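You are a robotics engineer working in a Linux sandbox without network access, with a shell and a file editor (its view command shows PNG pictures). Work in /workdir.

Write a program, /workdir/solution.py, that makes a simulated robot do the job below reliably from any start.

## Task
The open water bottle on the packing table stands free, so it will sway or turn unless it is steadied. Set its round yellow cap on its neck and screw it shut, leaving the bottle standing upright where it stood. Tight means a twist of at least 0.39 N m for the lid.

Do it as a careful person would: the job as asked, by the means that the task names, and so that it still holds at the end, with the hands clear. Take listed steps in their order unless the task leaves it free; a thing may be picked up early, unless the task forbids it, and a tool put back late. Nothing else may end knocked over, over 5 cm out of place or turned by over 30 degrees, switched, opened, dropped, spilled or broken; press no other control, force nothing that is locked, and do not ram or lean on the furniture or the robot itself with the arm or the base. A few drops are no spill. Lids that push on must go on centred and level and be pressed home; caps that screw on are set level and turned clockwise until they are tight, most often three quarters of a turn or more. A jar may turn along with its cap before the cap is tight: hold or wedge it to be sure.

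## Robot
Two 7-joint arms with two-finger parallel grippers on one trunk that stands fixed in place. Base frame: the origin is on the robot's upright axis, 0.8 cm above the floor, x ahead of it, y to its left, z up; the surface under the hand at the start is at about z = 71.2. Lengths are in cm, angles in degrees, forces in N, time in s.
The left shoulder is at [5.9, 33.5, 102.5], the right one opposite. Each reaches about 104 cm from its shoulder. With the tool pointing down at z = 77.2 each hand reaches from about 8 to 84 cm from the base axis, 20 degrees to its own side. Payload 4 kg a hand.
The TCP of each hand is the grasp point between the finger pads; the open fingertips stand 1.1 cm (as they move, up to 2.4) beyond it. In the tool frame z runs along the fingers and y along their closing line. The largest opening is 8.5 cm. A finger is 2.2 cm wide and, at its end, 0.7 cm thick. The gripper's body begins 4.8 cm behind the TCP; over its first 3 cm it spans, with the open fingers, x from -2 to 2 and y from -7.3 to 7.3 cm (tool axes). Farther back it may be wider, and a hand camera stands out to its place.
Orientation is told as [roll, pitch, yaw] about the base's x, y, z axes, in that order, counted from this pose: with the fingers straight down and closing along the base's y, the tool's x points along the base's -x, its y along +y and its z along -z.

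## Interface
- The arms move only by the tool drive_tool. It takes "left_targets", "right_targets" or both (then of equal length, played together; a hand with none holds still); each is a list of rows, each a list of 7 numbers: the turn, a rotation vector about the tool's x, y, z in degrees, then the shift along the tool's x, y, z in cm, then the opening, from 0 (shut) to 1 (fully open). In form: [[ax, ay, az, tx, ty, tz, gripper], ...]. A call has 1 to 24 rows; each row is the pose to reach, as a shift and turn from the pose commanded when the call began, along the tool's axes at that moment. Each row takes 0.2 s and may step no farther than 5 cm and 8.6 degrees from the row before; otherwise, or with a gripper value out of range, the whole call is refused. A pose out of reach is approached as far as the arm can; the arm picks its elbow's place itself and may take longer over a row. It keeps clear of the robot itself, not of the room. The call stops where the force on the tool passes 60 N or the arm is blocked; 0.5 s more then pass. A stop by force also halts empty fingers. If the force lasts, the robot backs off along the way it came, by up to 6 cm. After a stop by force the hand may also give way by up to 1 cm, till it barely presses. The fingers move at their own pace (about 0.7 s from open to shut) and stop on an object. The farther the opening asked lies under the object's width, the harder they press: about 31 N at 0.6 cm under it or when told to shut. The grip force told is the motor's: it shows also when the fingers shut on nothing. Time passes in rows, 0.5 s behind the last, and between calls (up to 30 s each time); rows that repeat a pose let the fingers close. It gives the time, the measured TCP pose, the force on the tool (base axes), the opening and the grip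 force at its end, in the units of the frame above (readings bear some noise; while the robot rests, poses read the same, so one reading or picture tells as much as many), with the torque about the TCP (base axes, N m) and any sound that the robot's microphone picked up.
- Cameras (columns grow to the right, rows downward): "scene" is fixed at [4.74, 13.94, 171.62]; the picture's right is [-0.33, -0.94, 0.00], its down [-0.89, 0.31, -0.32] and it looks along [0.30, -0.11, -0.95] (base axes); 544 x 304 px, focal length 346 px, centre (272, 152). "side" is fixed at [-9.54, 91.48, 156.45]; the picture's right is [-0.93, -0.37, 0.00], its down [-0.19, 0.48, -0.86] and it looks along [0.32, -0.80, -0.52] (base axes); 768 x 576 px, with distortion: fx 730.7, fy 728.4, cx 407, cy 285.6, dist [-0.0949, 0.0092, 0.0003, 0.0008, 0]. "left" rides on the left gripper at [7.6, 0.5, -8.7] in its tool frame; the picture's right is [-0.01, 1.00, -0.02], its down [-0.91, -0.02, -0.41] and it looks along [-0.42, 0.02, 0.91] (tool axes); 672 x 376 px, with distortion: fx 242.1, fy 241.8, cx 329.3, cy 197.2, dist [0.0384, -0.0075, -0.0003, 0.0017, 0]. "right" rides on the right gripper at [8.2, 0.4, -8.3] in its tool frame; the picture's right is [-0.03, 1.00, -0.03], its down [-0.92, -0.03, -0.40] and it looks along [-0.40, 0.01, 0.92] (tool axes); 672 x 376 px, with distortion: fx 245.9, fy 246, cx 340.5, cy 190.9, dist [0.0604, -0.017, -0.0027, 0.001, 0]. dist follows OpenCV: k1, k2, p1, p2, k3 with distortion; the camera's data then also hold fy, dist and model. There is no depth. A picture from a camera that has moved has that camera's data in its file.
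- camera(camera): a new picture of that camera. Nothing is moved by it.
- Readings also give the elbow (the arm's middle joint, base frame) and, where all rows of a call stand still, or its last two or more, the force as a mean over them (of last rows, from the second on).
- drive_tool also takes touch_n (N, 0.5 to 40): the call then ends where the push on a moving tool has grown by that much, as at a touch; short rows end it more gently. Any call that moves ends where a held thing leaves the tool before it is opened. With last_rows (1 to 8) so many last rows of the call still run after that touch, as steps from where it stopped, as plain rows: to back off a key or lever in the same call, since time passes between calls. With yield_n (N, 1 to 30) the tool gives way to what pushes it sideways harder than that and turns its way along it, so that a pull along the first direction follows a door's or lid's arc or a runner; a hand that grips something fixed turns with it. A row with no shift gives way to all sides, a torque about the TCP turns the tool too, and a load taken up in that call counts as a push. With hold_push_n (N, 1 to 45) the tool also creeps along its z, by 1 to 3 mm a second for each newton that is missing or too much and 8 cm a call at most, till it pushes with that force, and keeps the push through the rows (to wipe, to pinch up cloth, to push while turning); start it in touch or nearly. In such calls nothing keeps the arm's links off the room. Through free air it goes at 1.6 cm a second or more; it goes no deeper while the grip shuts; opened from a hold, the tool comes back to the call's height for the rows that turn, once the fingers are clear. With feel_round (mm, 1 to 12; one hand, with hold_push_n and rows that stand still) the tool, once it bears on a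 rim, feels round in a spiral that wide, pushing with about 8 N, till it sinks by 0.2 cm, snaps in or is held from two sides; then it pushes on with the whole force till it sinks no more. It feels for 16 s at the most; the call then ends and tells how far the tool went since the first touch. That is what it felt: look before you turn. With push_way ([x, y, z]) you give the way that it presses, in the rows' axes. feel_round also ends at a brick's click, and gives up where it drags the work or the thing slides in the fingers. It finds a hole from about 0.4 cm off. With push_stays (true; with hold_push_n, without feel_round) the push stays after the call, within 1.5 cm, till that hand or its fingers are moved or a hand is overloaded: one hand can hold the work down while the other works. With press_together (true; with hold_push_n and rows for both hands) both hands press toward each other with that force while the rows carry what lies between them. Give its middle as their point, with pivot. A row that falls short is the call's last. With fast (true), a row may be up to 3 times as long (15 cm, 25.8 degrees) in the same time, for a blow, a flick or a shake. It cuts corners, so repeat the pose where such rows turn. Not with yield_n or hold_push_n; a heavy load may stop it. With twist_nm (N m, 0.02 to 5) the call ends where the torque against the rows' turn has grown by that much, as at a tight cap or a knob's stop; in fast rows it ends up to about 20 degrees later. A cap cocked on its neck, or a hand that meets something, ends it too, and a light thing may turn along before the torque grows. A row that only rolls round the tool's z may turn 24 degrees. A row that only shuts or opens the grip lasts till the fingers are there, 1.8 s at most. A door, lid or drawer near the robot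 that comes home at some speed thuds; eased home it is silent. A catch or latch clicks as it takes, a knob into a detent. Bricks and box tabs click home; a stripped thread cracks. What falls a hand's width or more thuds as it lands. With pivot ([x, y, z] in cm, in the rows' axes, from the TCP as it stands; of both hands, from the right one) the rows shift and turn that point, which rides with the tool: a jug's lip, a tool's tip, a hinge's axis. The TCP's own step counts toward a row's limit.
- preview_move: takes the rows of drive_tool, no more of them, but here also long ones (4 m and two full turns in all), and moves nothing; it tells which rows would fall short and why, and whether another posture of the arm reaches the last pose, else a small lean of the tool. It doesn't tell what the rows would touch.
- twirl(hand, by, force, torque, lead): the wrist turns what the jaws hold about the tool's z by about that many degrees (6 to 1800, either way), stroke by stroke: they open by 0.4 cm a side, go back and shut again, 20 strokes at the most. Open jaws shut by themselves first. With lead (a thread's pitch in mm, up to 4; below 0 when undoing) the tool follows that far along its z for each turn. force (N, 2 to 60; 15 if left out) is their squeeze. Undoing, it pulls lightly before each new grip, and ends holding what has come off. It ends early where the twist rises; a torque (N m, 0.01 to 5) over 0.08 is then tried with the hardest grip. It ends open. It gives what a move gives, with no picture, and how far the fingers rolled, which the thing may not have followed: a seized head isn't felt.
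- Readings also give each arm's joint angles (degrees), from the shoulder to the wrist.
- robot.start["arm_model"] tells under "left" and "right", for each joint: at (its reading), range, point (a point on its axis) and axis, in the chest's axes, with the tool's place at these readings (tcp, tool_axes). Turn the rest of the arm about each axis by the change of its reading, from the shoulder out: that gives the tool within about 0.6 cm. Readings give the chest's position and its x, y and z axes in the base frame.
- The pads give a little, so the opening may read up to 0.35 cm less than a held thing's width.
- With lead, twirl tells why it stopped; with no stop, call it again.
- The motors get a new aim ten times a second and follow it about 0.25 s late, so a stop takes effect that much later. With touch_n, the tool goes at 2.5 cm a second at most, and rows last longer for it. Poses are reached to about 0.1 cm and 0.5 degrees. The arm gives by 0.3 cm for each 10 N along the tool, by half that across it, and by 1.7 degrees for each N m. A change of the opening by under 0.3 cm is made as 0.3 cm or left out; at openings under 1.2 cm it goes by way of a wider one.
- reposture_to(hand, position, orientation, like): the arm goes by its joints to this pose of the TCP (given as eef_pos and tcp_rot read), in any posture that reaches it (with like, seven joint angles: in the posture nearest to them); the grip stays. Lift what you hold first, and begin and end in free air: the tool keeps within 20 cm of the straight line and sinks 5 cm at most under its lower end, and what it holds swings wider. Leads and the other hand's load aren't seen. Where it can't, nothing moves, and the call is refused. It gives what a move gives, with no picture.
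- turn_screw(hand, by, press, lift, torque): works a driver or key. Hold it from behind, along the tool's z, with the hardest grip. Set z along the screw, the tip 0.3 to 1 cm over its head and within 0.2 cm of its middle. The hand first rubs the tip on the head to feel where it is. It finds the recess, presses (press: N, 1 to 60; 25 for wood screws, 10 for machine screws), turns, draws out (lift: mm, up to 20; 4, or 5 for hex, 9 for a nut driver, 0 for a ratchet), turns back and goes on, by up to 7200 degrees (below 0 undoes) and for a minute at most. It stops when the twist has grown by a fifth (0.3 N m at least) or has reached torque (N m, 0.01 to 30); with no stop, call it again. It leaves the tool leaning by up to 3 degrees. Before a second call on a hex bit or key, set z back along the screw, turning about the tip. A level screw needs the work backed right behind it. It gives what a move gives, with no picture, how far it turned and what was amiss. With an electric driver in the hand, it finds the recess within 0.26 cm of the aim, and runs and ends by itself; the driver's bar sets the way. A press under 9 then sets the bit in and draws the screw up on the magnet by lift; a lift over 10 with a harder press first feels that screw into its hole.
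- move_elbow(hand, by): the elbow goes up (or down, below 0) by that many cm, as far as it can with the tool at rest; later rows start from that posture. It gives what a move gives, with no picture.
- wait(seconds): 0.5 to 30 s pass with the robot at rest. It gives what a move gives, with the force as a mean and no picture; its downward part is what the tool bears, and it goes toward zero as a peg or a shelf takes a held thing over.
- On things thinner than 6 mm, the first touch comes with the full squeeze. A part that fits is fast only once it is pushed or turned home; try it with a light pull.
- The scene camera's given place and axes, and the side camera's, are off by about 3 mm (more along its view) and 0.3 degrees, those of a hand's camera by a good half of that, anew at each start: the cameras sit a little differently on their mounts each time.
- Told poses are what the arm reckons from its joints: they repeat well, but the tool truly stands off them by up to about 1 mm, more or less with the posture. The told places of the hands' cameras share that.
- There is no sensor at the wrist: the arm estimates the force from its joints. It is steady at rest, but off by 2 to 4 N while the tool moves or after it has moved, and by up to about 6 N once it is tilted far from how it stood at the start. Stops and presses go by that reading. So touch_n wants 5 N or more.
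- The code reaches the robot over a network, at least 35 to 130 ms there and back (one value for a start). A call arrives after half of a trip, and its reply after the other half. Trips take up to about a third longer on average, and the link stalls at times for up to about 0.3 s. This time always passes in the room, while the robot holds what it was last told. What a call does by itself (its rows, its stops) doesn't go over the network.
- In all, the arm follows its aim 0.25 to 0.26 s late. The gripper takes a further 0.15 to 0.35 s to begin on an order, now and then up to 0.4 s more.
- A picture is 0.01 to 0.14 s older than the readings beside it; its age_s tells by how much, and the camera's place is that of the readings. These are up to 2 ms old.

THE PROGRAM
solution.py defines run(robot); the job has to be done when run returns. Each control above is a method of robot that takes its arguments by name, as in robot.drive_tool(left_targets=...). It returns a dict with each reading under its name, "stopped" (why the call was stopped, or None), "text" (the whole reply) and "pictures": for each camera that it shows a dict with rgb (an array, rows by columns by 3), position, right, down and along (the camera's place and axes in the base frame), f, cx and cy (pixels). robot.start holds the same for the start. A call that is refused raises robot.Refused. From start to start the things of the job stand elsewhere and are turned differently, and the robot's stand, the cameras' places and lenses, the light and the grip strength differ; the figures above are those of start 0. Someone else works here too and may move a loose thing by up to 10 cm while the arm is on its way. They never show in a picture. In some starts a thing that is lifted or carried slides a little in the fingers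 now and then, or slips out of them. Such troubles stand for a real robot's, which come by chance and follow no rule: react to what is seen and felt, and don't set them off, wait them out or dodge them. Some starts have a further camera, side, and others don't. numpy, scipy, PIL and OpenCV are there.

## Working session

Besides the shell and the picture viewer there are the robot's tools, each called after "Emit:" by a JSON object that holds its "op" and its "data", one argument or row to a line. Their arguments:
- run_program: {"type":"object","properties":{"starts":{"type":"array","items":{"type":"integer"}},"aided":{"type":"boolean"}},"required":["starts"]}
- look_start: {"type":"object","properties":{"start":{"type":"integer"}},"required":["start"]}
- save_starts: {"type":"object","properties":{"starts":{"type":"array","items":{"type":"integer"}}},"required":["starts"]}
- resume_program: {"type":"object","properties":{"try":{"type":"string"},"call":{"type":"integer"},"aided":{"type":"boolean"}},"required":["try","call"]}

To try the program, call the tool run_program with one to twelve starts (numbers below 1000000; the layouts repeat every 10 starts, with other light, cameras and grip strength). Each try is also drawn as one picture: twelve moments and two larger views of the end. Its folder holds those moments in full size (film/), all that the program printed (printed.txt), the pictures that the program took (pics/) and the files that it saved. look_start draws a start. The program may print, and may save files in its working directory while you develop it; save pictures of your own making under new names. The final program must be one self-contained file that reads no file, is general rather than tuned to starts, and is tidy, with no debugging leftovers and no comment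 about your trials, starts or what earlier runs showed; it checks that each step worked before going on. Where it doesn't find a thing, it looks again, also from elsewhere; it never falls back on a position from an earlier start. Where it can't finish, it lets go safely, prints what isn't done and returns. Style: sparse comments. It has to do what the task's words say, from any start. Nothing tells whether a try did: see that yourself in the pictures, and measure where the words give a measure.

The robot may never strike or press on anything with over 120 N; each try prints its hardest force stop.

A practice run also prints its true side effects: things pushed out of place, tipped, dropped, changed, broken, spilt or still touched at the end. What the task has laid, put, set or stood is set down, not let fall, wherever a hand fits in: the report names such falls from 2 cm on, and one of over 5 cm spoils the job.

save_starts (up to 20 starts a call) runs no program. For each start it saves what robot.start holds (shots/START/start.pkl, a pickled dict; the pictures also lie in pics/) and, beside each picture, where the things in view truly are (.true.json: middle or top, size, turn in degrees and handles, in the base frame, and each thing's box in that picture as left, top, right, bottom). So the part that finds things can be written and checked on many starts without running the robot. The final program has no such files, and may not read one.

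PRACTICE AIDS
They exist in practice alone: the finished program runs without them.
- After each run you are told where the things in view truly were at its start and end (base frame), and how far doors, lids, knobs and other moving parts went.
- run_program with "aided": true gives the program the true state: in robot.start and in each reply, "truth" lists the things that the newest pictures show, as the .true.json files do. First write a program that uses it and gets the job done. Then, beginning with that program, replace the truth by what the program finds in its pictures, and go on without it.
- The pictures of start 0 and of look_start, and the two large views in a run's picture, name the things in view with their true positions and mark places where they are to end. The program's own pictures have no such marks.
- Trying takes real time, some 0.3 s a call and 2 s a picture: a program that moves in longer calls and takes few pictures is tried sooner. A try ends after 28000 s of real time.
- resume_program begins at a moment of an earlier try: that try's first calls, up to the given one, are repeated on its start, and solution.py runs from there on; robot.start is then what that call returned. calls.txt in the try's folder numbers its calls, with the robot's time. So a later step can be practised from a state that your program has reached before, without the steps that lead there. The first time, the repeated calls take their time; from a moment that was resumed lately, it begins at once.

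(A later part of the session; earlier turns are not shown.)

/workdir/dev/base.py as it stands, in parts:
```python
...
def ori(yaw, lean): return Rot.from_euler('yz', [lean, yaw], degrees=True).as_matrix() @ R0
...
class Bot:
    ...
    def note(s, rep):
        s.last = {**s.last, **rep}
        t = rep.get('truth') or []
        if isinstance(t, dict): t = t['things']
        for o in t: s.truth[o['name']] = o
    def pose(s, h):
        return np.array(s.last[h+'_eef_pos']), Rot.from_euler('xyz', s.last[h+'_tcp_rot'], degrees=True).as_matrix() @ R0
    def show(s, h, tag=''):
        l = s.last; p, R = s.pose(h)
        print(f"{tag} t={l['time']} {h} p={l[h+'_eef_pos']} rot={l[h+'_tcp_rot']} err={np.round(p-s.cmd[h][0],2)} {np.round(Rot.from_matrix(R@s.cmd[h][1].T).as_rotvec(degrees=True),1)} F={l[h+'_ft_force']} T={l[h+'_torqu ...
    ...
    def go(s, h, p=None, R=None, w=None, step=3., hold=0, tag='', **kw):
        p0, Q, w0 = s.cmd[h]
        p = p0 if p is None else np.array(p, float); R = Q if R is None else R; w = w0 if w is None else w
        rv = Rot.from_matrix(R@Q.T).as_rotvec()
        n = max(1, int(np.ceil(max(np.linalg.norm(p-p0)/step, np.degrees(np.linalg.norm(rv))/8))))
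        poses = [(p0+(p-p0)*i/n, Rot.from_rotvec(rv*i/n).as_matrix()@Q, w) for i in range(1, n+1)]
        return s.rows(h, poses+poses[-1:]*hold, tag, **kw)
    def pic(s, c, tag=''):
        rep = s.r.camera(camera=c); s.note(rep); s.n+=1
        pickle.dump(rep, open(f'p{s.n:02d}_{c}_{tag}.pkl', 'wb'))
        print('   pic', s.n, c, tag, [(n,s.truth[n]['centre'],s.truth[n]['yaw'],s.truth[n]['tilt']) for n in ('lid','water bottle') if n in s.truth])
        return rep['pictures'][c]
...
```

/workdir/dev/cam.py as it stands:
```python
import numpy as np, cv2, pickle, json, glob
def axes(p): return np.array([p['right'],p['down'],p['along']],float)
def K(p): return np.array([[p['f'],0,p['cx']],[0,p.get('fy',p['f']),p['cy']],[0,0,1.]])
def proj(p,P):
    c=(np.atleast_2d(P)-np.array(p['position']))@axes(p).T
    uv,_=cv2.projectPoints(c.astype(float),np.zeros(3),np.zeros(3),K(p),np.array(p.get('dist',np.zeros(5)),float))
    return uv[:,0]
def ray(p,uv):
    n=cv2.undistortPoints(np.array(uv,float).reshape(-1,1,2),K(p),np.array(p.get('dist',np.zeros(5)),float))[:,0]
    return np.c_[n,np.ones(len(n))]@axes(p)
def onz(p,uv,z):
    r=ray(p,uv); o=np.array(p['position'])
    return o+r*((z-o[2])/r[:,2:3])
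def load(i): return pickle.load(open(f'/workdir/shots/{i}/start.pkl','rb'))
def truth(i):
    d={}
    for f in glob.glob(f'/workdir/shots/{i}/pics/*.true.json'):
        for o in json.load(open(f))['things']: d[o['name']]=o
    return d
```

```bash
cd /workdir; cat > dev/e2.py <<'E'
def run(robot):
    b = Bot(robot)
    b.show=lambda *a: None
    b.go('right', w=4.5)
    for w in (5.6,5.25,4.9,4.55):
        rep=b.go('left', w=w); print(w, b.last['left_opening'], b.last['left_finger_force'], [k for k in rep if not k.startswith(('left','right','chest'))])
    rep=robot.wait(seconds=3); print(rep['left_finger_force'])
    b.go('left', w=8.5)
E
cat dev/base.py dev/e2.py > solution.py
```

```text
(no output)
```

Emit:
{"op": "resume_program", "data": {
  "try": "003_start3",
  "call": 56,
  "aided": true
}}

```text
start 3: the program ran to its end; ended at 75 s after 7 calls; force stops 0; side effects: none; picture: runs/006_start3/film.png
truly, at the start (base frame, cm): water bottle middle [53.8, 15.4, 81.7], turned -174.0 degrees; storage box rear latch middle [79.3, 16.3, 85.1], turned to 92.0 degrees (shut 0.0, open 120.0); sponge middle [69.1, 29.5, 72.7]; cotton swab middle [84.1, 27.5, 76.1], turned 121.0 degrees
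truly, at the end (base frame, cm): water bottle middle [53.9, 15.3, 81.7], turned -176.0 degrees; lid middle [53.9, 15.3, 92.2], turned -85.0 degrees; sponge middle [69.1, 29.5, 72.7]; storage box rear latch middle [79.3, 16.3, 85.1], turned to 92.0 degrees (shut 0.0, open 120.0); spare zip bag middle [76.5, 5.6, 71.4]; spare zip bag middle [76.4, 5.7, 71.2]; spare zip bag middle [76.3, 4.8, 71.2]; spare zip bag middle [76.4, 5.0, 71.4]; spare zip bag middle [76.7, 5.5, 71.3]; spare zip bag middle [76.9, 5.4, 71.1]; cotton swab middle [81.5, 28.1, 73.1], turned 111.0 degrees; cotton swab middle [82.3, 27.5, 73.9], turned 113.0 degrees; cotton swab middle [82.7, 27.6, 72.9], turned 93.0 degrees; cotton swab middle [84.1, 27.5, 76.1], turned 121.0 degrees; cotton swab middle [84.5, 26.3, 75.2], turned -69.0 degrees; cotton swab middle [84.7, 25.7, 74.3], turned 123.0 degrees
truly, parts that move: storage box rear latch turns from 0 (shut) to 120 (open) degrees: 92 at the start, 92 to 92 on the way, 92 at the end
5.6 5.81 10.7 ['stopped', 'text', 'time', 'truth', 'pictures']
5.25 5.55 16.4 ['stopped', 'text', 'time', 'truth', 'pictures']
4.9 5.22 16.9 ['stopped', 'text', 'time', 'truth', 'pictures']
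4.55 4.92 19.8 ['stopped', 'text', 'time', 'truth', 'pictures']
20.0
```

```bash
cd /workdir; cat > dev/e2.py <<'E'
def run(robot):
    b = Bot(robot)
    b.show=lambda *a: None
    b.go('right', w=4.5)
    for w in (5.0,4.5,4.1,3.75,3.4):
        rep=b.go('left', w=w); print(w, b.last['left_opening'], b.last['left_finger_force'])
        if b.last['left_finger_force']>26: break
    rep=robot.wait(seconds=3); print(rep['left_finger_force'])
    b.pic('left')
    b.go('left', w=8.5)
E
cat dev/base.py dev/e2.py > solution.py
```

```text
(no output)
```

Emit:
{"op": "resume_program", "data": {
  "try": "003_start3",
  "call": 56
}}

```text
start 3: the program ran to its end; ended at 73 s after 7 calls; force stops 0; side effects: none; picture: runs/007_start3/film.png
truly, at the start (base frame, cm): water bottle middle [53.8, 15.4, 81.7], turned -174.0 degrees; storage box rear latch middle [79.3, 16.3, 85.1], turned to 92.0 degrees (shut 0.0, open 120.0); sponge middle [69.1, 29.5, 72.7]; cotton swab middle [84.1, 27.5, 76.1], turned 121.0 degrees
truly, at the end (base frame, cm): water bottle middle [53.9, 15.3, 81.7], turned -176.0 degrees; lid middle [53.9, 15.3, 92.2], turned -86.0 degrees; sponge middle [69.1, 29.5, 72.7]; storage box rear latch middle [79.3, 16.3, 85.1], turned to 92.0 degrees (shut 0.0, open 120.0); spare zip bag middle [76.5, 5.6, 71.4]; spare zip bag middle [76.4, 5.7, 71.2]; spare zip bag middle [76.3, 4.8, 71.2]; spare zip bag middle [76.4, 5.0, 71.4]; spare zip bag middle [76.7, 5.5, 71.3]; spare zip bag middle [76.9, 5.4, 71.1]; cotton swab middle [81.5, 28.1, 73.1], turned 111.0 degrees; cotton swab middle [82.3, 27.5, 73.9], turned 113.0 degrees; cotton swab middle [82.7, 27.6, 72.9], turned 93.0 degrees; cotton swab middle [84.1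, 27.5, 76.1], turned 121.0 degrees; cotton swab middle [84.5, 26.3, 75.2], turned -69.0 degrees; cotton swab middle [84.7, 25.7, 74.3], turned 123.0 degrees
truly, parts that move: storage box rear latch turns from 0 (shut) to 120 (open) degrees: 92 at the start, 92 to 92 on the way, 92 at the end
5.0 5.29 17.4
4.5 4.92 25.6
4.1 4.51 30.6
23.5
   pic 1 left  []
```

```bash
cd /workdir; cat > dev/e2.py <<'E'
def run(robot):
    b = Bot(robot)
    b.show=lambda *a: None
    b.go('right', w=4.5)
    for w in (5.0,4.5,4.0,0):
        rep=b.go('left', w=w); print(w, b.last['left_opening'], b.last['left_finger_force'])
    rep=robot.wait(seconds=3); print(rep['left_finger_force'])
    b.go('left', w=8.5)
E
cat dev/base.py dev/e2.py > solution.py
```

```text
(no output)
```

Emit:
{"op": "resume_program", "data": {
  "try": "003_start3",
  "call": 56
}}

```text
start 3: the program ran to its end; ended at 75 s after 7 calls; force stops 0; side effects: none; picture: runs/008_start3/film.png
truly, at the start (base frame, cm): water bottle middle [53.8, 15.4, 81.7], turned -174.0 degrees; storage box rear latch middle [79.3, 16.3, 85.1], turned to 92.0 degrees (shut 0.0, open 120.0); sponge middle [69.1, 29.5, 72.7]; cotton swab middle [84.1, 27.5, 76.1], turned 121.0 degrees
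truly, at the end (base frame, cm): water bottle middle [53.9, 15.3, 81.7], turned -176.0 degrees; lid middle [53.9, 15.3, 92.2], turned -85.0 degrees; sponge middle [69.1, 29.5, 72.7]; storage box rear latch middle [79.3, 16.3, 85.1], turned to 92.0 degrees (shut 0.0, open 120.0); spare zip bag middle [76.5, 5.6, 71.4]; spare zip bag middle [76.4, 5.7, 71.2]; spare zip bag middle [76.3, 4.8, 71.2]; spare zip bag middle [76.4, 5.0, 71.4]; spare zip bag middle [76.7, 5.5, 71.3]; spare zip bag middle [76.9, 5.4, 71.1]; cotton swab middle [81.5, 28.1, 73.1], turned 111.0 degrees; cotton swab middle [82.3, 27.5, 73.9], turned 113.0 degrees; cotton swab middle [82.7, 27.6, 72.9], turned 93.0 degrees; cotton swab middle [84.1, 27.5, 76.1], turned 121.0 degrees; cotton swab middle [84.5, 26.3, 75.2], turned -69.0 degrees; cotton swab middle [84.7, 25.7, 74.3], turned 123.0 degrees
truly, parts that move: storage box rear latch turns from 0 (shut) to 120 (open) degrees: 92 at the start, 92 to 92 on the way, 92 at the end
5.0 5.29 17.4
4.5 4.92 25.6
4.0 4.62 28.6
0 4.25 33.1
32.8
```

```bash
cd /workdir; cat > dev/e2.py <<'E'
def run(robot):
    b = Bot(robot)
    b.show=lambda *a: None
    b.cmd['right'][2]=0
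    for w in (5.0,4.5,4.0,0):
        b.go('left', w=w)
    tot=0
    for i in range(10):
        p,R,w=b.cmd['right']
        a=(32 if i<1 else 4); tot+=a
        rep=b.go('right', p-Z*.001*a, Rot.from_euler('z',-a,degrees=True).as_matrix()@R, tag='turn')
        e=Rot.from_matrix(b.pose('right')[1]@b.cmd['right'][1].T).as_rotvec(degrees=True)[2]
        if i>5: print(tot, round(e,2), rep['left_torque'][2], rep['right_torque'][2], rep['left_finger_force'], rep['left_opening'],[k for k in rep if not k.startswith(('left','right','chest'))])
    b.go('right', w=4.5, tag='open')
    print(robot.wait(seconds=4)['left_finger_force'])
    b.go('left', w=8.5)
E
cat dev/base.py dev/e2.py > solution.py
```

```text
(no output)
```

Emit:
{"op": "resume_program", "data": {
  "try": "003_start3",
  "call": 56
}}

```text
start 3: the program ran to its end; ended at 84 s after 17 calls; force stops 0; side effects: water bottle broken; picture: runs/009_start3/film.png
truly, at the start (base frame, cm): water bottle middle [53.8, 15.4, 81.7], turned -174.0 degrees; storage box rear latch middle [79.3, 16.3, 85.1], turned to 92.0 degrees (shut 0.0, open 120.0); sponge middle [69.1, 29.5, 72.7]; cotton swab middle [84.1, 27.5, 76.1], turned 121.0 degrees
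truly, at the end (base frame, cm): water bottle middle [53.9, 15.3, 81.7], turned 178.0 degrees; lid middle [53.9, 15.3, 92.1], turned -151.0 degrees; sponge middle [69.1, 29.5, 72.7]; storage box rear latch middle [79.3, 16.3, 85.1], turned to 92.0 degrees (shut 0.0, open 120.0); spare zip bag middle [76.5, 5.6, 71.4]; spare zip bag middle [76.4, 5.7, 71.2]; spare zip bag middle [76.3, 4.8, 71.2]; spare zip bag middle [76.4, 5.0, 71.4]; spare zip bag middle [76.7, 5.5, 71.3]; spare zip bag middle [76.9, 5.4, 71.1]; cotton swab middle [81.5, 28.1, 73.1], turned 111.0 degrees; cotton swab middle [82.3, 27.5, 73.9], turned 113.0 degrees; cotton swab middle [82.7, 27.6, 72.9], turned 93.0 degrees; cotton swab middle [84.1, 27.5, 76.1], turned 121.0 degrees; cotton swab middle [84.5, 26.3, 75.2], turned -69.0 degrees; cotton swab middle [84.7, 25.7, 74.3], turned 123.0 degrees
truly, parts that move: storage box rear latch turns from 0 (shut) to 120 (open) degrees: 92 at the start, 92 to 92 on the way, 92 at the end
56 0.8 -0.95 0.31 32.9 4.29 ['stopped', 'text', 'time', 'pictures']
60 0.6 -0.94 0.25 32.8 4.25 ['stopped', 'text', 'time', 'pictures']
64 0.8 -1.01 0.19 37.3 4.14 ['stopped', 'text', 'time', 'pictures']
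68 1.0 -0.98 0.32 36.5 4.14 ['stopped', 'text', 'time', 'pictures']
36.4
```

Emit:
{"op": "save_starts", "data": {
  "starts": [20,21,22,23,24,25,26,27,28,29,30,31,32,33,34,35,36,37,38,39]
}}

```text
shots/20: start.pkl, pics/000_scene.true.json, pics/000_right.true.json, pics/000_left.true.json
shots/21: start.pkl, pics/000_scene.true.json, pics/000_right.true.json, pics/000_left.true.json
shots/22: start.pkl, pics/000_scene.true.json, pics/000_right.true.json, pics/000_left.true.json
shots/23: start.pkl, pics/000_scene.true.json, pics/000_right.true.json, pics/000_left.true.json
shots/24: start.pkl, pics/000_scene.true.json, pics/000_right.true.json, pics/000_left.true.json
shots/25: start.pkl, pics/000_scene.true.json, pics/000_right.true.json, pics/000_left.true.json, pics/000_side.true.json
shots/26: start.pkl, pics/000_scene.true.json, pics/000_right.true.json, pics/000_left.true.json, pics/000_side.true.json
shots/27: start.pkl, pics/000_scene.true.json, pics/000_right.true.json, pics/000_left.true.json, pics/000_side.true.json
shots/28: start.pkl, pics/000_scene.true.json, pics/000_right.true.json, pics/000_left.true.json, pics/000_side.true.json
shots/29: start.pkl, pics/000_scene.true.json, pics/000_right.true.json, pics/000_left.true.json
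shots/30: start.pkl, pics/000_scene.true.json, pics/000_right.true.json, pics/000_left.true.json
shots/31: start.pkl, pics/000_scene.true.json, pics/000_right.true.json, pics/000_left.true.json
shots/32: start.pkl, pics/000_scene.true.json, pics/000_right.true.json, pics/000_left.true.json
shots/33: start.pkl, pics/000_scene.true.json, pics/000_right.true.json, pics/000_left.true.json
shots/34: start.pkl, pics/000_scene.true.json, pics/000_right.true.json, pics/000_left.true.json
shots/35: start.pkl, pics/000_scene.true.json, pics/000_right.true.json, pics/000_left.true.json, pics/000_side.true.json
shots/36: start.pkl, pics/000_scene.true.json, pics/000_right.true.json, pics/000_left.true.json, pics/000_side.true.json
shots/37: start.pkl, pics/000_scene.true.json, pics/000_right.true.json, pics/000_left.true.json, pics/000_side.true.json
shots/38: start.pkl, pics/000_scene.true.json, pics/000_right.true.json, pics/000_left.true.json, pics/000_side.true.json
shots/39: start.pkl, pics/000_scene.true.json, pics/000_right.true.json, pics/000_left.true.json, pics/000_side.true.json
```

```bash
cd /workdir/dev; cat >> cam.py <<'E'
CAPS={0:(45.8,-10.4),1:(44.7,-19.5),2:(40.9,-9.2),3:(66.2,-15.8),4:(38.9,-13.3),5:(78.2,-12.3),6:(46.6,-11.1),7:(82.1,-9.9),8:(54.2,-3.2),9:(86.6,-7.8)}
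def gt(i):
    b=truth(i)['water bottle']; z=b['foot_top_z'][0]
    return np.array([*CAPS[i%10],z+.65]), np.array([*b['centre'][:2],z+19.5])
E
cat > y.py <<'E'
from cam import *
rows=[]
for i in range(0,20):
    s=load(i); C,B=gt(i); r=[]
    for P in (C,B):
        for c in ('scene','right','left'):
            p=s['pictures'][c]; u,v=proj(p,P)[0]
            rad=3.5*p['f']/((P-p['position'])@p['along'])
            im=p['rgb']; f=cv2.GaussianBlur(im.astype(np.float32),(0,0),.7)+12
            y=np.log((f[...,0]+f[...,1])/2/f[...,2])
            M=np.array([[rad/32,0,u-rad],[0,rad/32,v-rad]])
            a=cv2.warpAffine(im[:,:,::-1],M,(64,64),flags=cv2.WARP_INVERSE_MAP|1)
            yy=cv2.warpAffine(y,M,(64,64),flags=cv2.WARP_INVERSE_MAP|1)
            r+= [a, cv2.applyColorMap(np.clip(yy*170,0,255).astype(np.uint8),cv2.COLORMAP_JET)]
    rows.append(np.hstack(r))
cv2.imwrite('s.png',np.hstack([np.vstack(rows[:10]),np.vstack(rows[10:])]))
E
python3 y.py
```

```text
(no output)
```

View /workdir/dev/s.png

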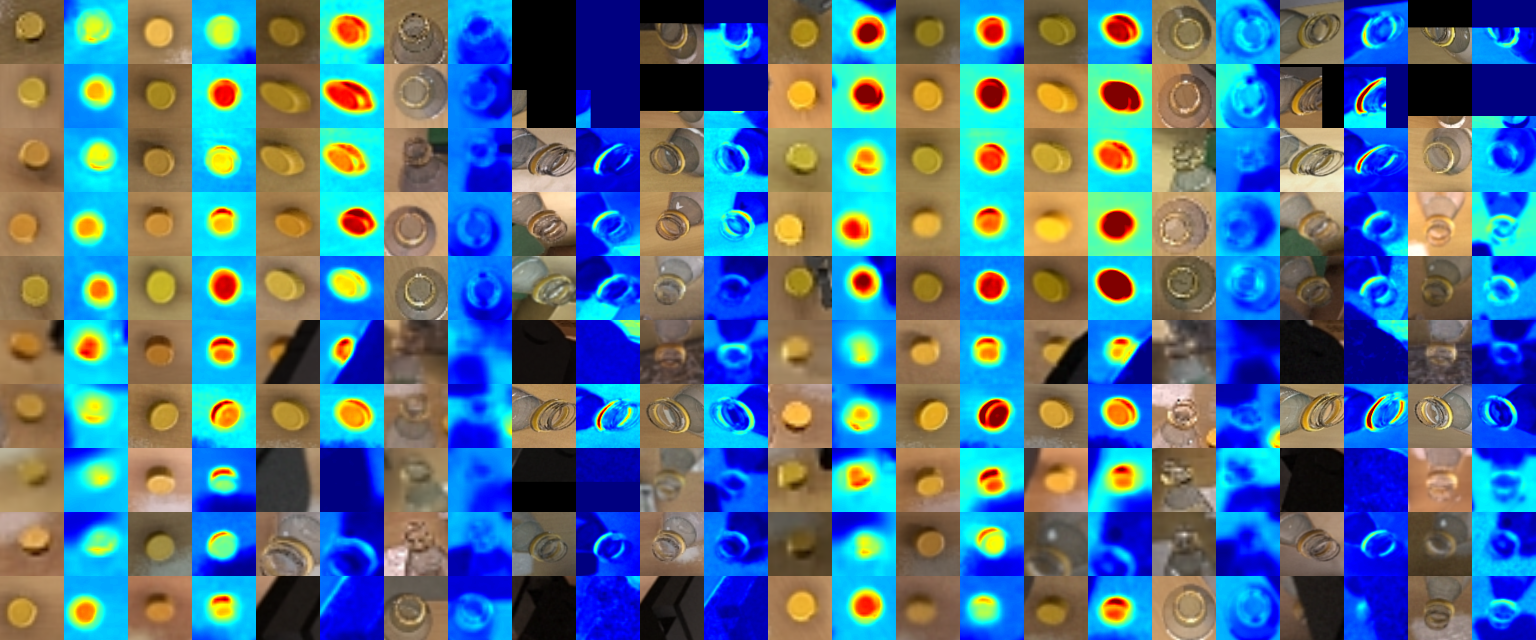

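```bash
cd /workdir; cat > dev/e3.py <<'E'
def att(h, lean): return ori(h-180, lean)
def u(h): return np.array([np.cos(np.radians(h)),np.sin(np.radians(h)),0])
SL=np.array([6,33.3,102.5]); SR=np.array([6,-33.3,102.5])
def bend(S,p,R):
    v=p-31*R[:,2]-S; d=np.linalg.norm(v)
    if not 25<d<73: return d,180
    a=np.arccos((42.1**2+d*d-31.4**2)/(2*42.1*d)); n=v/d; up=Z-n*n[2]; up/=np.linalg.norm(up)
    f=v-42.1*(np.cos(a)*n+np.sin(a)*up)
    return d,np.degrees(np.arccos(f@R[:,2]/31.4))
def run(robot):
    b = Bot(robot)
    B = np.array(b.truth['water bottle']['centre']); zt = b.truth['water bottle']['foot_top_z'][0]
    p0=b.cmd['left'][0]; P=np.array([36,44,107.])
    b.rows('left',[(p0+(P-p0)*s,att(180+120*s,80*s*s),8.5) for s in np.linspace(0,1,25)[1:]],'survey')
    b.note(robot.move_elbow(hand='left',by=30)); b.show('left','elbow')
    b.pic('left','survey')
    b.go('right',[52,-14,108],att(30,15)); b.pic('right','survey')
    G = np.array([B[0],B[1],zt+11.5])
    for phi in range(-50,-125,-5):
        q=[bend(SL,G-u(phi)*s,att(phi,90)) for s in (0,8,16)]
        if all(d>30 and a<103 for d,a in q): break
    print('phi',phi,np.round(q)); d=u(phi)
    b.go('left', G-d*16+Z*19, att(phi,90)); b.pic('left','high')
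    b.go('left', G-d*16); b.pic('left','pre')
    b.note(robot.move_elbow(hand='left',by=20)); b.show('left','elbow')
    B = np.array(b.truth['water bottle']['centre']); G = np.array([B[0],B[1],zt+11.5])
    b.go('left', G-d*6); b.pic('left','pre2')
    b.go('left', G, step=1)
    b.go('left', w=5.85, tag='grip'); b.pic('left','grip')
    C = np.array(b.truth['lid']['centre'])
    def tcp(c,h,t):
        R=att(h,t); tr=np.radians(t)
        return c+Z*(-.65+.18+1.1*np.sin(tr))+u(h)*min(.5,np.tan(tr))-R[:,2]*2.32, R
    hc=np.degrees(np.arctan2(*(C-SR)[1::-1])); hb=np.degrees(np.arctan2(*(B-SR)[1::-1]))
    N=np.array([B[0],B[1],zt+21.35])
    for t in range(0,50,2):
        if bend(SR,*tcp(C,hc,t))[0]<71.8 and bend(SR,*tcp(N+Z*2,hb+35,t))[0]<71.8: break
    print('lean',t,hc,hb)
    b.go('right',*tcp(C+Z*14,hc,t),w=5.5); b.pic('right','near')
    C = np.array(b.truth['lid']['centre'])
    b.go('right',*tcp(C+Z*2.5,hc,t)); b.pic('right','near2')
    b.go('right',*tcp(C-Z*1.5,hc,t),step=.2,touch_n=6,tag='touch')
    print('touch dz',b.cmd['right'][0]-tcp(C,hc,t)[0])
    b.go('right',b.cmd['right'][0]+Z*.5); C[2]+=(b.cmd['right'][0]-tcp(C,hc,t)[0])[2]
    b.go('right', w=0, tag='grip'); b.pic('right','grip')
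    b.go('right',*tcp(C+Z*24,hc,t)); b.pic('right','lift')
    B = np.array(b.truth['water bottle']['centre']); N[:2]=B[:2]; h=hb+35
    b.go('right',*tcp(N+Z*2-u(h)*4+u(h-90)*7,h,t)); b.pic('right','aside')
    b.go('right',*tcp(N+Z*2,h,t)); b.pic('right','over')
    b.go('right',*tcp(N-Z*1,h,t),step=.15,touch_n=6,tag='seat'); b.pic('right','on')
    dz=(b.cmd['right'][0]-tcp(N,h,t)[0])[2]; print('seat dz',dz,'rise',N[2]+dz-C[2]); N[2]+=dz
    for k in range(6):
        rep=b.rows('right',[(*tcp(N-Z*a*.001,h-a,t),0) for a in np.linspace(0,70,19)[1:]],'turn',twist_nm=.6)
        b.show('left','   hold')
        if rep['stopped']: break
        N[2]-=.07
        b.go('right',w=4.5)
        if k==0: b.go('left',w=5.0,tag='firm'); b.pic('right','open1')
        b.rows('right',[(*tcp(N,h-a,t),4.5) for a in np.linspace(70,0,10)[1:]])
        if k==0: b.pic('right','open2')
        b.go('right',w=0)
    b.go('right',w=5); b.show('left','   hold')
    b.go('right',b.cmd['right'][0]-b.cmd['right'][1][:,2]*2-u(hb)*1); b.pic('right','end')
    b.go('left', w=8.5); b.go('left', G-d*7); b.pic('left','end')
E
cat dev/base.py dev/e3.py > solution.py
```

```text
(no output)
```

Emit:
{"op": "run_program", "data": {
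  "starts": [5,0,9,12],
  "aided": true
}}

```text
start 5: the program ran to its end; ended at 91 s after 57 calls; force stops 0; side effects: none; picture: runs/011_start5/film.png
truly, at the start (base frame, cm): water bottle middle [74.5, 14.9, 81.9], turned -31.0 degrees
truly, at the end (base frame, cm): water bottle middle [74.5, 14.8, 81.9], turned -35.0 degrees; lid middle [74.5, 14.8, 92.3], turned -129.0 degrees; sponge middle [85.1, 19.7, 72.9]; storage box rear latch middle [94.0, 3.6, 85.2], turned to 92.0 degrees (shut 0.0, open 120.0); cotton swab middle [98.0, 14.8, 73.3], turned 102.0 degrees; cotton swab middle [98.7, 14.2, 74.1], turned 104.0 degrees; cotton swab middle [99.1, 14.2, 73.0], turned 84.0 degrees; cotton swab middle [100.5, 13.9, 76.2], turned 112.0 degrees; cotton swab middle [100.1, 17.3, 72.6], turned 163.0 degrees; cotton swab middle [100.3, 14.5, 73.6], turned 105.0 degrees; cotton swab middle [100.1, 15.3, 72.2], turned 87.0 degrees; cotton swab middle [100.3, 14.6, 72.9], turned -103.0 degrees; cotton swab middle [100.7, 12.7, 75.4], turned -78.0 degrees; card packing tray middle [97.0, 36.6, 74.3], turned 87.0 degrees; cotton swab middle [100.8, 12.0, 74.5], turned 113.0 degrees; cotton swab middle [101.5, 12.2, 76.0], turned 87.0 degrees
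truly, parts that move: storage box rear latch turns from 0 (shut) to 120 (open) degrees: 92 at the start, 92 to 92 on the way, 92 at the end
 63, 21, 30, 6, 61, -45] stop=None
 t=81.0 right p=[74.22, 14.03, 94.98] rot=[-0.6, 35.7, -110.2] err=[ 0.01 -0.06 -0.01] [-0.1  0.6  0. ] F=[-1.8, 1.2, -3.8] T=[0.13, -0.57, 0.02] o=4.53 g=0.0 q=[21, 65, -24, 28, -3, 62, 45] stop=None
 t=82.4 right p=[74.25, 14.02, 94.99] rot=[-0.6, 35.8, -110.3] err=[ 0.04 -0.07 -0.  ] [-0.   0.5 -0.1] F=[-1.2, 1.8, -3.3] T=[-0.01, -0.55, -0.04] o=3.13 g=39.8 q=[21, 65, -24, 28, -3, 62, 45] stop=None
turn t=86.2 right p=[73.68, 14.56, 94.94] rot=[-0.5, 35.6, -157.1] err=[ 0.04 -0.34  0.02] [ 0.3  0.5 23.1] F=[-0.9, 0.9, -2.6] T=[0.05, -0.37, 0.12] o=3.13 g=39.9 q=[41, 55, 7, 47, 4, 43, -17] stop=stopped in row 13 (right hand): the torque grew by the amount asked; the commanded pose is now the measured one
   TEXT ["right joints allow a turn about the tool's z of: [180.0, -210.0]", 'head pan, tilt: [26.8, 50.9]', 'stopped in row 13 (right hand): the torque grew by the amount asked; the commanded pose is now the measured one']
   hold t=86.2 left p=[74.47, 14.9, 82.79] rot=[44.8, 89.9, 174.1] err=[-0.03  0.   -0.01] [ 0.   0.1 -0.7] F=[0.1, -0.9, 1.8] T=[0.19, 0.27, 0.08] o=5.55 g=22.2 q=[-8, 75, -2, 89, -120, 80, 167] stop=stopped in row 13 (right hand): the torque grew by the amount asked; the commanded pose is now the measured one
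 t=87.4 right p=[73.69, 14.55, 94.95] rot=[-0.5, 35.6, -157.1] err=[ 0.01 -0.01  0.01] [0. 0. 0.] F=[-0.6, 0.6, -2.7] T=[-0.04, -0.38, 0.14] o=4.99 g=0.0 q=[41, 55, 7, 47, 4, 43, -17] stop=None
   hold t=87.4 left p=[74.46, 14.9, 82.79] rot=[32.2, 90.0, 161.3] err=[-0.04  0.   -0.01] [-0.   0.  -0.9] F=[-0.5, -0.9, 1.3] T=[0.22, 0.27, 0.06] o=5.55 g=22.8 q=[-8, 75, -2, 89, -120, 80, 167] stop=None
 t=88.3 right p=[71.8, 13.52, 96.56] rot=[-0.5, 35.7, -157.1] err=[ 0.    0.   -0.01] [ 0.  -0.1 -0. ] F=[-2.5, 0.7, -1.2] T=[-0.09, -0.69, -0.06] o=4.99 g=0.0 q=[41, 50, 7, 54, 4, 42, -18] stop=None
   pic 16 right end [('lid', [74.5, 14.9, 92.3], -129.0, 0), ('water bottle', [74.5, 14.8, 81.9], -35.0, 0)]
 t=89.7 left p=[74.47, 14.91, 82.79] rot=[41.3, 89.9, 170.4] err=[-0.03  0.01 -0.01] [ 0.   0.1 -0.9] F=[0.0, -1.4, 1.2] T=[0.05, 0.43, 0.1] o=8.53 g=0.1 q=[-8, 75, -2, 89, -120, 80, 167] stop=None
 t=90.9 left p=[70.04, 20.34, 82.85] rot=[32.0, 89.9, 161.2] err=[0.04 0.08 0.05] [ 0.   0.1 -0.8] F=[0.0, -1.6, 2.1] T=[0.22, 0.49, 0.15] o=8.53 g=0.0 q=[-14, 74, 1, 96, -115, 86, 171] stop=None
   pic 17 left end [('lid', [74.5, 14.8, 92.3], -129.0, 0), ('water bottle', [74.5, 14.8, 81.9], -35.0, 0)]

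start 0: the program ran to its end; ended at 82 s after 53 calls; force stops 0; side effects: none; picture: runs/011_start0/film.png
truly, at the start (base frame, cm): water bottle middle [26.2, 12.2, 81.9], turned 163.0 degrees; storage box rear latch middle [55.5, 18.6, 85.2], turned to 92.0 degrees (shut 0.0, open 120.0); cotton swab pack middle [60.7, -11.6, 77.5], turned 90.0 degrees; lid middle [45.8, -10.4, 71.9], turned 139.0 degrees; cotton swab pack middle [61.4, -4.7, 75.7], turned 90.0 degrees; cotton swab pack middle [62.8, -11.1, 75.7], turned 91.0 degrees; cotton swab pack middle [62.1, -17.5, 75.7], turned 93.0 degrees; cotton swab pack middle [61.8, -4.4, 73.9], turned 90.0 degrees; cotton swab pack middle [63.4, -10.6, 73.9], turned 92.0 degrees; cotton swab pack middle [62.0, -23.6, 75.7], turned 93.0 degrees; cotton swab pack middle [63.4, -16.8, 73.9], turned 93.0 degrees; cotton swab pack middle [62.3, -28.9, 77.5], turned 93.0 degrees; spare zip bag middle [51.8, 7.5, 71.5]; spare zip bag middle [51.7, 7.3, 71.3]; spare zip bag middle [52.0, 8.1, 71.6]; cotton swab pack middle [63.6, -3.3, 72.1], turned 91.0 degrees
truly, at the end (base frame, cm): water bottle middle [26.2, 12.3, 81.9], turned 159.0 degrees; lid middle [26.2, 12.3, 92.2], turned -53.0 degrees; sponge middle [46.3, 34.1, 72.8]; storage box rear latch middle [55.5, 18.6, 85.2], turned to 92.0 degrees (shut 0.0, open 120.0); spare zip bag middle [52.0, 8.1, 71.6]; spare zip bag middle [51.9, 8.2, 71.3]; spare zip bag middle [51.7, 7.3, 71.3]; spare zip bag middle [51.8, 7.5, 71.5]; spare zip bag middle [52.2, 7.9, 71.4]; spare zip bag middle [52.3, 7.8, 71.2]; cotton swab middle [58.5, 30.1, 73.3], turned 107.0 degrees; cotton swab middle [59.2, 29.5, 74.0], turned 109.0 degrees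; cotton swab middle [59.6, 29.6, 73.0], turned 89.0 degrees; cotton swab middle [61.0, 29.4, 76.2], turned 117.0 degrees; cotton swab middle [61.3, 28.2, 75.3], turned -73.0 degrees; cotton swab middle [61.5, 27.6, 74.4], turned 119.0 degrees
truly, parts that move: storage box rear latch turns from 0 (shut) to 120 (open) degrees: 92 at the start, 92 to 92 on the way, 92 at the end
09, 0.12, 0.02] o=4.56 g=0.1 q=[67, 30, 2, 86, -1, 64, -33] stop=None
 t=70.9 right p=[26.27, 12.19, 94.28] rot=[0.0, -0.1, -78.9] err=[ 0.07 -0.01  0.06] [-0.1 -0.   0. ] F=[-0.9, 1.6, -0.4] T=[-0.23, 0.01, -0.06] o=4.56 g=0.1 q=[56, 32, -16, 85, 9, 65, 28] stop=None
 t=72.6 right p=[26.24, 12.21, 94.31] rot=[0.0, 0.0, -78.8] err=[0.04 0.01 0.09] [0.  0.  0.1] F=[-2.0, 0.9, -0.1] T=[-0.27, 0.05, -0.02] o=3.12 g=30.6 q=[56, 31, -16, 85, 9, 65, 28] stop=None
turn t=76.8 right p=[26.17, 12.24, 94.23] rot=[-0.2, -0.1, -131.0] err=[-0.03  0.04  0.08] [ 0.1  0.2 17.9] F=[0.1, 0.4, -0.9] T=[-0.04, 0.35, -0.02] o=3.12 g=31.3 q=[63, 30, -4, 85, 2, 64, -18] stop=stopped in row 15 (right hand): the torque grew by the amount asked; the commanded pose is now the measured one
   TEXT ["right joints allow a turn about the tool's z of: [180.0, -240.0]", 'stopped in row 15 (right hand): the torque grew by the amount asked; the commanded pose is now the measured one']
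   hold t=76.8 left p=[26.22, 12.25, 82.75] rot=[113.1, 90.0, -162.8] err=[0.02 0.05 0.05] [-0.   0.  -0.9] F=[2.2, -1.0, -4.6] T=[-0.74, 0.09, 0.02] o=5.56 g=20.2 q=[-64, 98, -44, 129, -18, 32, 152] stop=stopped in row 15 (right hand): the torque grew by the amount asked; the commanded pose is now the measured one
 t=77.9 right p=[26.17, 12.23, 94.23] rot=[-0.2, -0.1, -131.0] err=[ 0.   -0.01  0.  ] [0. 0. 0.] F=[0.7, 0.2, -1.3] T=[-0.1, 0.25, 0.06] o=5.04 g=0.1 q=[63, 30, -4, 85, 2, 64, -18] stop=None
   hold t=77.9 left p=[26.21, 12.26, 82.74] rot=[-175.6, 90.0, -91.8] err=[0.01 0.06 0.04] [-0.  -0.  -1.2] F=[0.2, 0.8, -4.2] T=[-0.57, 0.1, -0.04] o=5.52 g=20.3 q=[-63, 98, -44, 129, -18, 32, 152] stop=None
 t=78.7 right p=[25.79, 11.32, 96.29] rot=[-0.2, 0.0, -131.0] err=[ 0.02 -0.    0.06] [ 0.1 -0.1  0. ] F=[0.5, 0.1, -0.9] T=[0.01, 0.2, -0.07] o=5.04 g=0.1 q=[63, 28, -4, 85, 2, 67, -18] stop=None
   pic 16 right end [('lid', [26.2, 12.3, 92.2], -53.0, 0), ('water bottle', [26.2, 12.3, 81.9], 159.0, 0)]
 t=80.2 left p=[26.21, 12.26, 82.75] rot=[158.4, 90.0, -117.9] err=[0.01 0.06 0.05] [-0.  -0.  -1.3] F=[0.5, 0.4, -4.3] T=[-0.65, 0.07, 0.05] o=8.52 g=0.0 q=[-63, 98, -44, 129, -18, 32, 152] stop=None
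 t=81.5 left p=[26.92, 19.25, 82.77] rot=[117.0, 90.0, -159.2] err=[0.11 0.08 0.07] [-0.   0.  -1.2] F=[-0.2, 0.7, -5.3] T=[-0.76, -0.03, 0.16] o=8.52 g=0.0 q=[-70, 91, -40, 123, -14, 47, 148] stop=None
   pic 17 left end [('lid', [26.2, 12.3, 92.2], -53.0, 0), ('water bottle', [26.2, 12.3, 81.9], 159.0, 0)]

start 9: the program ran to its end; ended at 119 s after 64 calls; force stops 0; side effects: water bottle/cap on the floor; picture: runs/011_start9/film.png
truly, at the start (base frame, cm): water bottle middle [68.2, 7.2, 83.1], turned 65.0 degrees
truly, at the end (base frame, cm): water bottle middle [68.4, 6.2, 83.1], turned 69.0 degrees; sponge middle [86.9, 30.3, 74.1]; storage box rear latch middle [97.3, 13.2, 86.4], turned to 92.0 degrees (shut 0.0, open 120.0); spare zip bag middle [94.3, 1.7, 72.6]; spare zip bag middle [94.6, 2.6, 72.8]; spare zip bag middle [94.4, 2.0, 72.7]; spare zip bag middle [94.4, 2.7, 72.5]; spare zip bag middle [94.8, 2.4, 72.6]; spare zip bag middle [94.9, 2.3, 72.5]; cotton swab middle [99.5, 25.0, 74.5], turned 111.0 degrees; cotton swab middle [100.3, 24.4, 75.2], turned 113.0 degrees; cotton swab middle [100.7, 24.6, 74.2], turned 93.0 degrees; cotton swab middle [102.1, 24.4, 77.4], turned 121.0 degrees; cotton swab middle [102.5, 23.3, 76.6], turned -69.0 degrees; cotton swab middle [102.7, 22.7, 75.7], turned 123.0 degrees; cotton swab middle [101.8, 25.0, 74.8], turned 114.0 degrees
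truly, parts that move: storage box rear latch turns from 0 (shut) to 120 (open) degrees: 92 at the start, 92 to 92 on the way, 92 at the end
5, -1.8, 4.1] T=[-0.15, -0.12, 0.01] o=4.67 g=0.0 q=[18, 55, -20, 51, 1, 57, 40] stop=None
 t=102.5 right p=[68.13, 6.79, 91.47] rot=[-0.3, 24.2, -112.0] err=[ 0.02  0.05 -0.06] [0.3 0.2 0.1] F=[-0.3, -1.3, 1.8] T=[0.06, -0.06, -0.02] o=0.0 g=24.0 q=[18, 55, -20, 52, 1, 57, 40] stop=None
turn t=106.9 right p=[67.67, 7.09, 91.48] rot=[-0.1, 24.1, 178.1] err=[-0.13 -0.13  0.02] [ 0.1 -0.1  0.1] F=[-4.0, -5.8, 3.8] T=[0.4, -0.11, 0.13] o=0.0 g=24.0 q=[46, 53, 16, 54, 3, 56, -41] stop=None
   hold t=106.9 left p=[68.69, 8.27, 88.3] rot=[76.0, 88.7, -153.8] err=[0.49 1.07 4.4 ] [-0.6  1.2  0.2] F=[0.1, 5.7, 13.2] T=[-0.12, 0.31, -0.01] o=5.48 g=21.5 q=[14, 67, 18, 107, -139, 95, 162] stop=None
 t=109.6 right p=[67.68, 6.09, 91.37] rot=[0.0, 24.2, 178.0] err=[-0.12 -1.13 -0.09] [-0.  -0.2 -0.1] F=[-0.4, -11.0, 2.9] T=[0.43, 0.09, 0.39] o=4.29 g=0.0 q=[45, 52, 16, 56, 3, 54, -41] stop=None
 t=112.0 right p=[68.19, 6.75, 91.57] rot=[0.0, 24.2, -112.1] err=[0.08 0.01 0.11] [ 0.2 -0.1 -0.2] F=[1.5, -0.2, 4.8] T=[-0.41, 0.01, 0.01] o=4.59 g=0.1 q=[18, 55, -21, 52, 2, 57, 40] stop=None
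 t=113.4 right p=[68.11, 6.79, 91.39] rot=[-0.2, 24.2, -112.2] err=[-0.    0.05 -0.07] [ 0.3  0.1 -0.2] F=[0.9, -0.5, 2.4] T=[-0.03, -0.04, -0.21] o=0.0 g=22.0 q=[18, 55, -21, 52, 2, 57, 40] stop=None
 t=114.8 right p=[68.24, 6.51, 91.48] rot=[0.3, 24.2, -111.9] err=[ 0.13 -0.23  0.02] [ 0.1 -0.3 -0.1] F=[0.1, -3.6, 1.3] T=[0.01, -0.27, -0.16] o=5.13 g=0.0 q=[18, 54, -21, 52, 2, 56, 40] stop=None
   hold t=114.8 left p=[68.45, 8.13, 88.27] rot=[26.2, 89.5, 156.5] err=[0.25 0.93 4.37] [0.2 0.5 0.3] F=[-3.7, 5.3, 12.0] T=[0.13, -0.13, 0.01] o=5.48 g=22.2 q=[14, 67, 18, 107, -139, 96, 163] stop=None
 t=115.8 right p=[66.93, 5.51, 93.19] rot=[0.2, 24.3, -111.8] err=[-0.04  0.07 -0.1 ] [ 0.2 -0.3  0. ] F=[0.1, 0.4, 1.3] T=[-0.24, -0.05, -0.06] o=5.0 g=0.0 q=[17, 51, -21, 56, 1, 56, 40] stop=None
   pic 16 right end [('lid', [84.0, 2.1, 74.1], 91.0, 88), ('water bottle', [67.4, 8.9, 83.3], 65.0, 14)]
 t=117.7 left p=[68.46, 7.98, 88.25] rot=[-1.9, 89.2, 128.3] err=[0.26 0.78 4.35] [0.6 0.5 0.2] F=[-3.0, 0.4, -0.3] T=[-0.17, -0.41, 0.27] o=8.53 g=0.0 q=[14, 67, 18, 107, -139, 95, 163] stop=None
 t=118.9 left p=[63.73, 13.22, 87.58] rot=[40.7, 89.0, 171.0] err=[0.03 0.66 3.68] [0.2 1.  0.3] F=[-0.1, 0.6, -1.6] T=[-0.23, -0.33, -0.11] o=8.53 g=0.1 q=[10, 68, 21, 116, -133, 105, 168] stop=None
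   pic 17 left end [('lid', [84.0, 2.1, 74.1], 91.0, 88), ('water bottle', [68.4, 6.2, 83.1], 69.0, 0)]

start 12: the program ran to its end; ended at 93 s after 57 calls; force stops 0; side effects: water bottle broken; picture: runs/011_start12/film.png
truly, at the start (base frame, cm): water bottle middle [38.2, 30.0, 83.3], turned -159.0 degrees; storage box rear latch middle [61.4, 12.2, 86.6], turned to 92.0 degrees (shut 0.0, open 120.0); lid middle [40.9, -9.2, 73.3], turned 51.0 degrees; spare zip bag middle [56.5, 1.4, 72.8]; spare zip bag middle [56.9, 2.2, 73.0]; spare zip bag middle [56.6, 1.6, 72.9]; spare zip bag middle [56.8, 2.3, 72.7]; spare zip bag middle [57.0, 1.9, 72.8]; spare zip bag middle [57.1, 1.8, 72.6]; cotton swab pack middle [63.0, -11.3, 77.1], turned 85.0 degrees; cotton swab pack middle [63.4, -11.1, 75.3], turned 85.0 degrees; cotton swab pack middle [63.4, -18.3, 78.9], turned 84.0 degrees; cotton swab middle [69.4, 12.8, 75.6], turned 99.0 degrees; cotton swab pack middle [65.3, -10.2, 73.5], turned 85.0 degrees; sponge middle [52.3, 31.5, 74.2]; cotton swab middle [69.5, 17.2, 77.4], turned 151.0 degrees
truly, at the end (base frame, cm): water bottle middle [38.3, 30.0, 83.3], turned -159.0 degrees; lid middle [38.3, 30.0, 93.6], turned 136.0 degrees; sponge middle [52.3, 31.5, 74.2]; storage box rear latch middle [61.4, 12.2, 86.6], turned to 92.0 degrees (shut 0.0, open 120.0); card packing tray middle [64.7, 45.1, 75.6], turned 87.0 degrees; cotton swab middle [65.6, 23.4, 74.7], turned 101.0 degrees; cotton swab middle [66.3, 22.7, 75.4], turned 103.0 degrees; cotton swab middle [66.6, 22.8, 74.4], turned 83.0 degrees; cotton swab middle [68.0, 22.4, 77.6], turned 112.0 degrees; cotton swab middle [67.7, 23.8, 73.6], turned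 86.0 degrees; cotton swab middle [67.8, 23.0, 74.9], turned 105.0 degrees; cotton swab middle [67.8, 23.2, 74.3], turned -103.0 degrees; cotton swab middle [68.2, 21.2, 76.7], turned -78.0 degrees; cotton swab middle [69.3, 24.7, 75.1], turned -161.0 degrees; cotton swab middle [69.8, 25.5, 75.9], turned -134.0 degrees; cotton swab middle [68.3, 20.6, 75.9], turned 113.0 degrees
truly, parts that move: storage box rear latch turns from 0 (shut) to 120 (open) degrees: 92 at the start, 92 to 92 on the way, 92 at the end
4, -32] stop=None
 t=82.6 right p=[38.24, 29.78, 96.3] rot=[0.2, 9.6, -81.9] err=[ 0.01  0.   -0.03] [-0.4 -0.3  0. ] F=[-1.0, 0.0, 0.0] T=[0.03, -0.29, -0.1] o=4.48 g=0.1 q=[62, 56, 6, 33, -11, 84, 40] stop=None
 t=84.0 right p=[38.26, 29.76, 96.32] rot=[0.3, 9.6, -81.9] err=[ 0.03 -0.02 -0.01] [-0.4 -0.3  0. ] F=[-0.7, 0.0, 0.0] T=[0.05, -0.27, -0.08] o=3.11 g=40.9 q=[62, 56, 6, 33, -11, 84, 40] stop=None
turn t=88.6 right p=[38.03, 29.83, 96.25] rot=[0.3, 9.8, -139.7] err=[ 0.03 -0.06 -0.01] [-0.4 -0.  12.2] F=[0.2, 0.4, -0.3] T=[0.03, 0.05, -0.28] o=3.11 g=41.0 q=[70, 55, 19, 36, -12, 82, -19] stop=stopped in row 17 (right hand): the torque grew by the amount asked; the commanded pose is now the measured one
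   TEXT ["right joints allow a turn about the tool's z of: [160.0, -200.0]", 'head pan, tilt: [16.1, 50.0]', 'stopped in row 17 (right hand): the torque grew by the amount asked; the commanded pose is now the measured one']
   hold t=88.6 left p=[38.15, 30.09, 84.12] rot=[-171.7, 89.7, -42.6] err=[-0.05  0.09  0.02] [-0.2 -0.2 -0.9] F=[-4.9, -2.1, -2.6] T=[-0.08, -0.36, 0.88] o=5.29 g=18.2 q=[73, -102, 134, 134, -20, 23, 153] stop=stopped in row 17 (right hand): the torque grew by the amount asked; the commanded pose is now the measured one
 t=89.8 right p=[38.03, 29.82, 96.25] rot=[0.3, 9.8, -139.2] err=[ 0.   -0.01  0.  ] [0.  0.  0.5] F=[0.1, -0.2, -0.3] T=[0.02, 0.04, -0.14] o=5.01 g=0.1 q=[70, 55, 19, 36, -12, 81, -18] stop=None
   hold t=89.8 left p=[38.16, 30.09, 84.12] rot=[175.3, 89.7, -55.9] err=[-0.04  0.09  0.02] [-0.2 -0.2 -1.2] F=[-4.5, -2.0, -2.8] T=[-0.18, -0.35, 0.8] o=5.29 g=18.4 q=[74, -102, 134, 134, -20, 23, 153] stop=None
 t=90.7 right p=[37.32, 28.7, 98.16] rot=[0.3, 9.8, -139.2] err=[ 0.01 -0.03 -0.06] [0.  0.  0.5] F=[-0.9, 0.4, 1.4] T=[0.02, -0.13, 0.0] o=5.01 g=0.1 q=[71, 52, 19, 39, -12, 82, -18] stop=None
   pic 16 right end [('lid', [38.2, 29.9, 93.6], 136.0, 0), ('water bottle', [38.2, 30.0, 83.3], -159.0, 0)]
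 t=92.1 left p=[38.16, 30.09, 84.13] rot=[175.2, 89.7, -56.0] err=[-0.04  0.09  0.03] [-0.2 -0.2 -1.2] F=[-5.2, -2.0, -2.7] T=[-0.11, -0.34, 0.8] o=8.51 g=0.0 q=[74, -102, 134, 134, -20, 23, 153] stop=None
 t=93.2 left p=[33.7, 35.59, 84.05] rot=[173.5, 89.8, -57.6] err=[-0.    0.23 -0.05] [-0.2 -0.1 -1.1] F=[-4.7, -1.5, -1.6] T=[0.18, -0.25, 0.5] o=8.51 g=0.0 q=[67, -93, 139, 129, -16, 39, 151] stop=None
   pic 17 left end [('lid', [38.3, 30.0, 93.6], 136.0, 0), ('water bottle', [38.3, 30.0, 83.3], -159.0, 0)]
```

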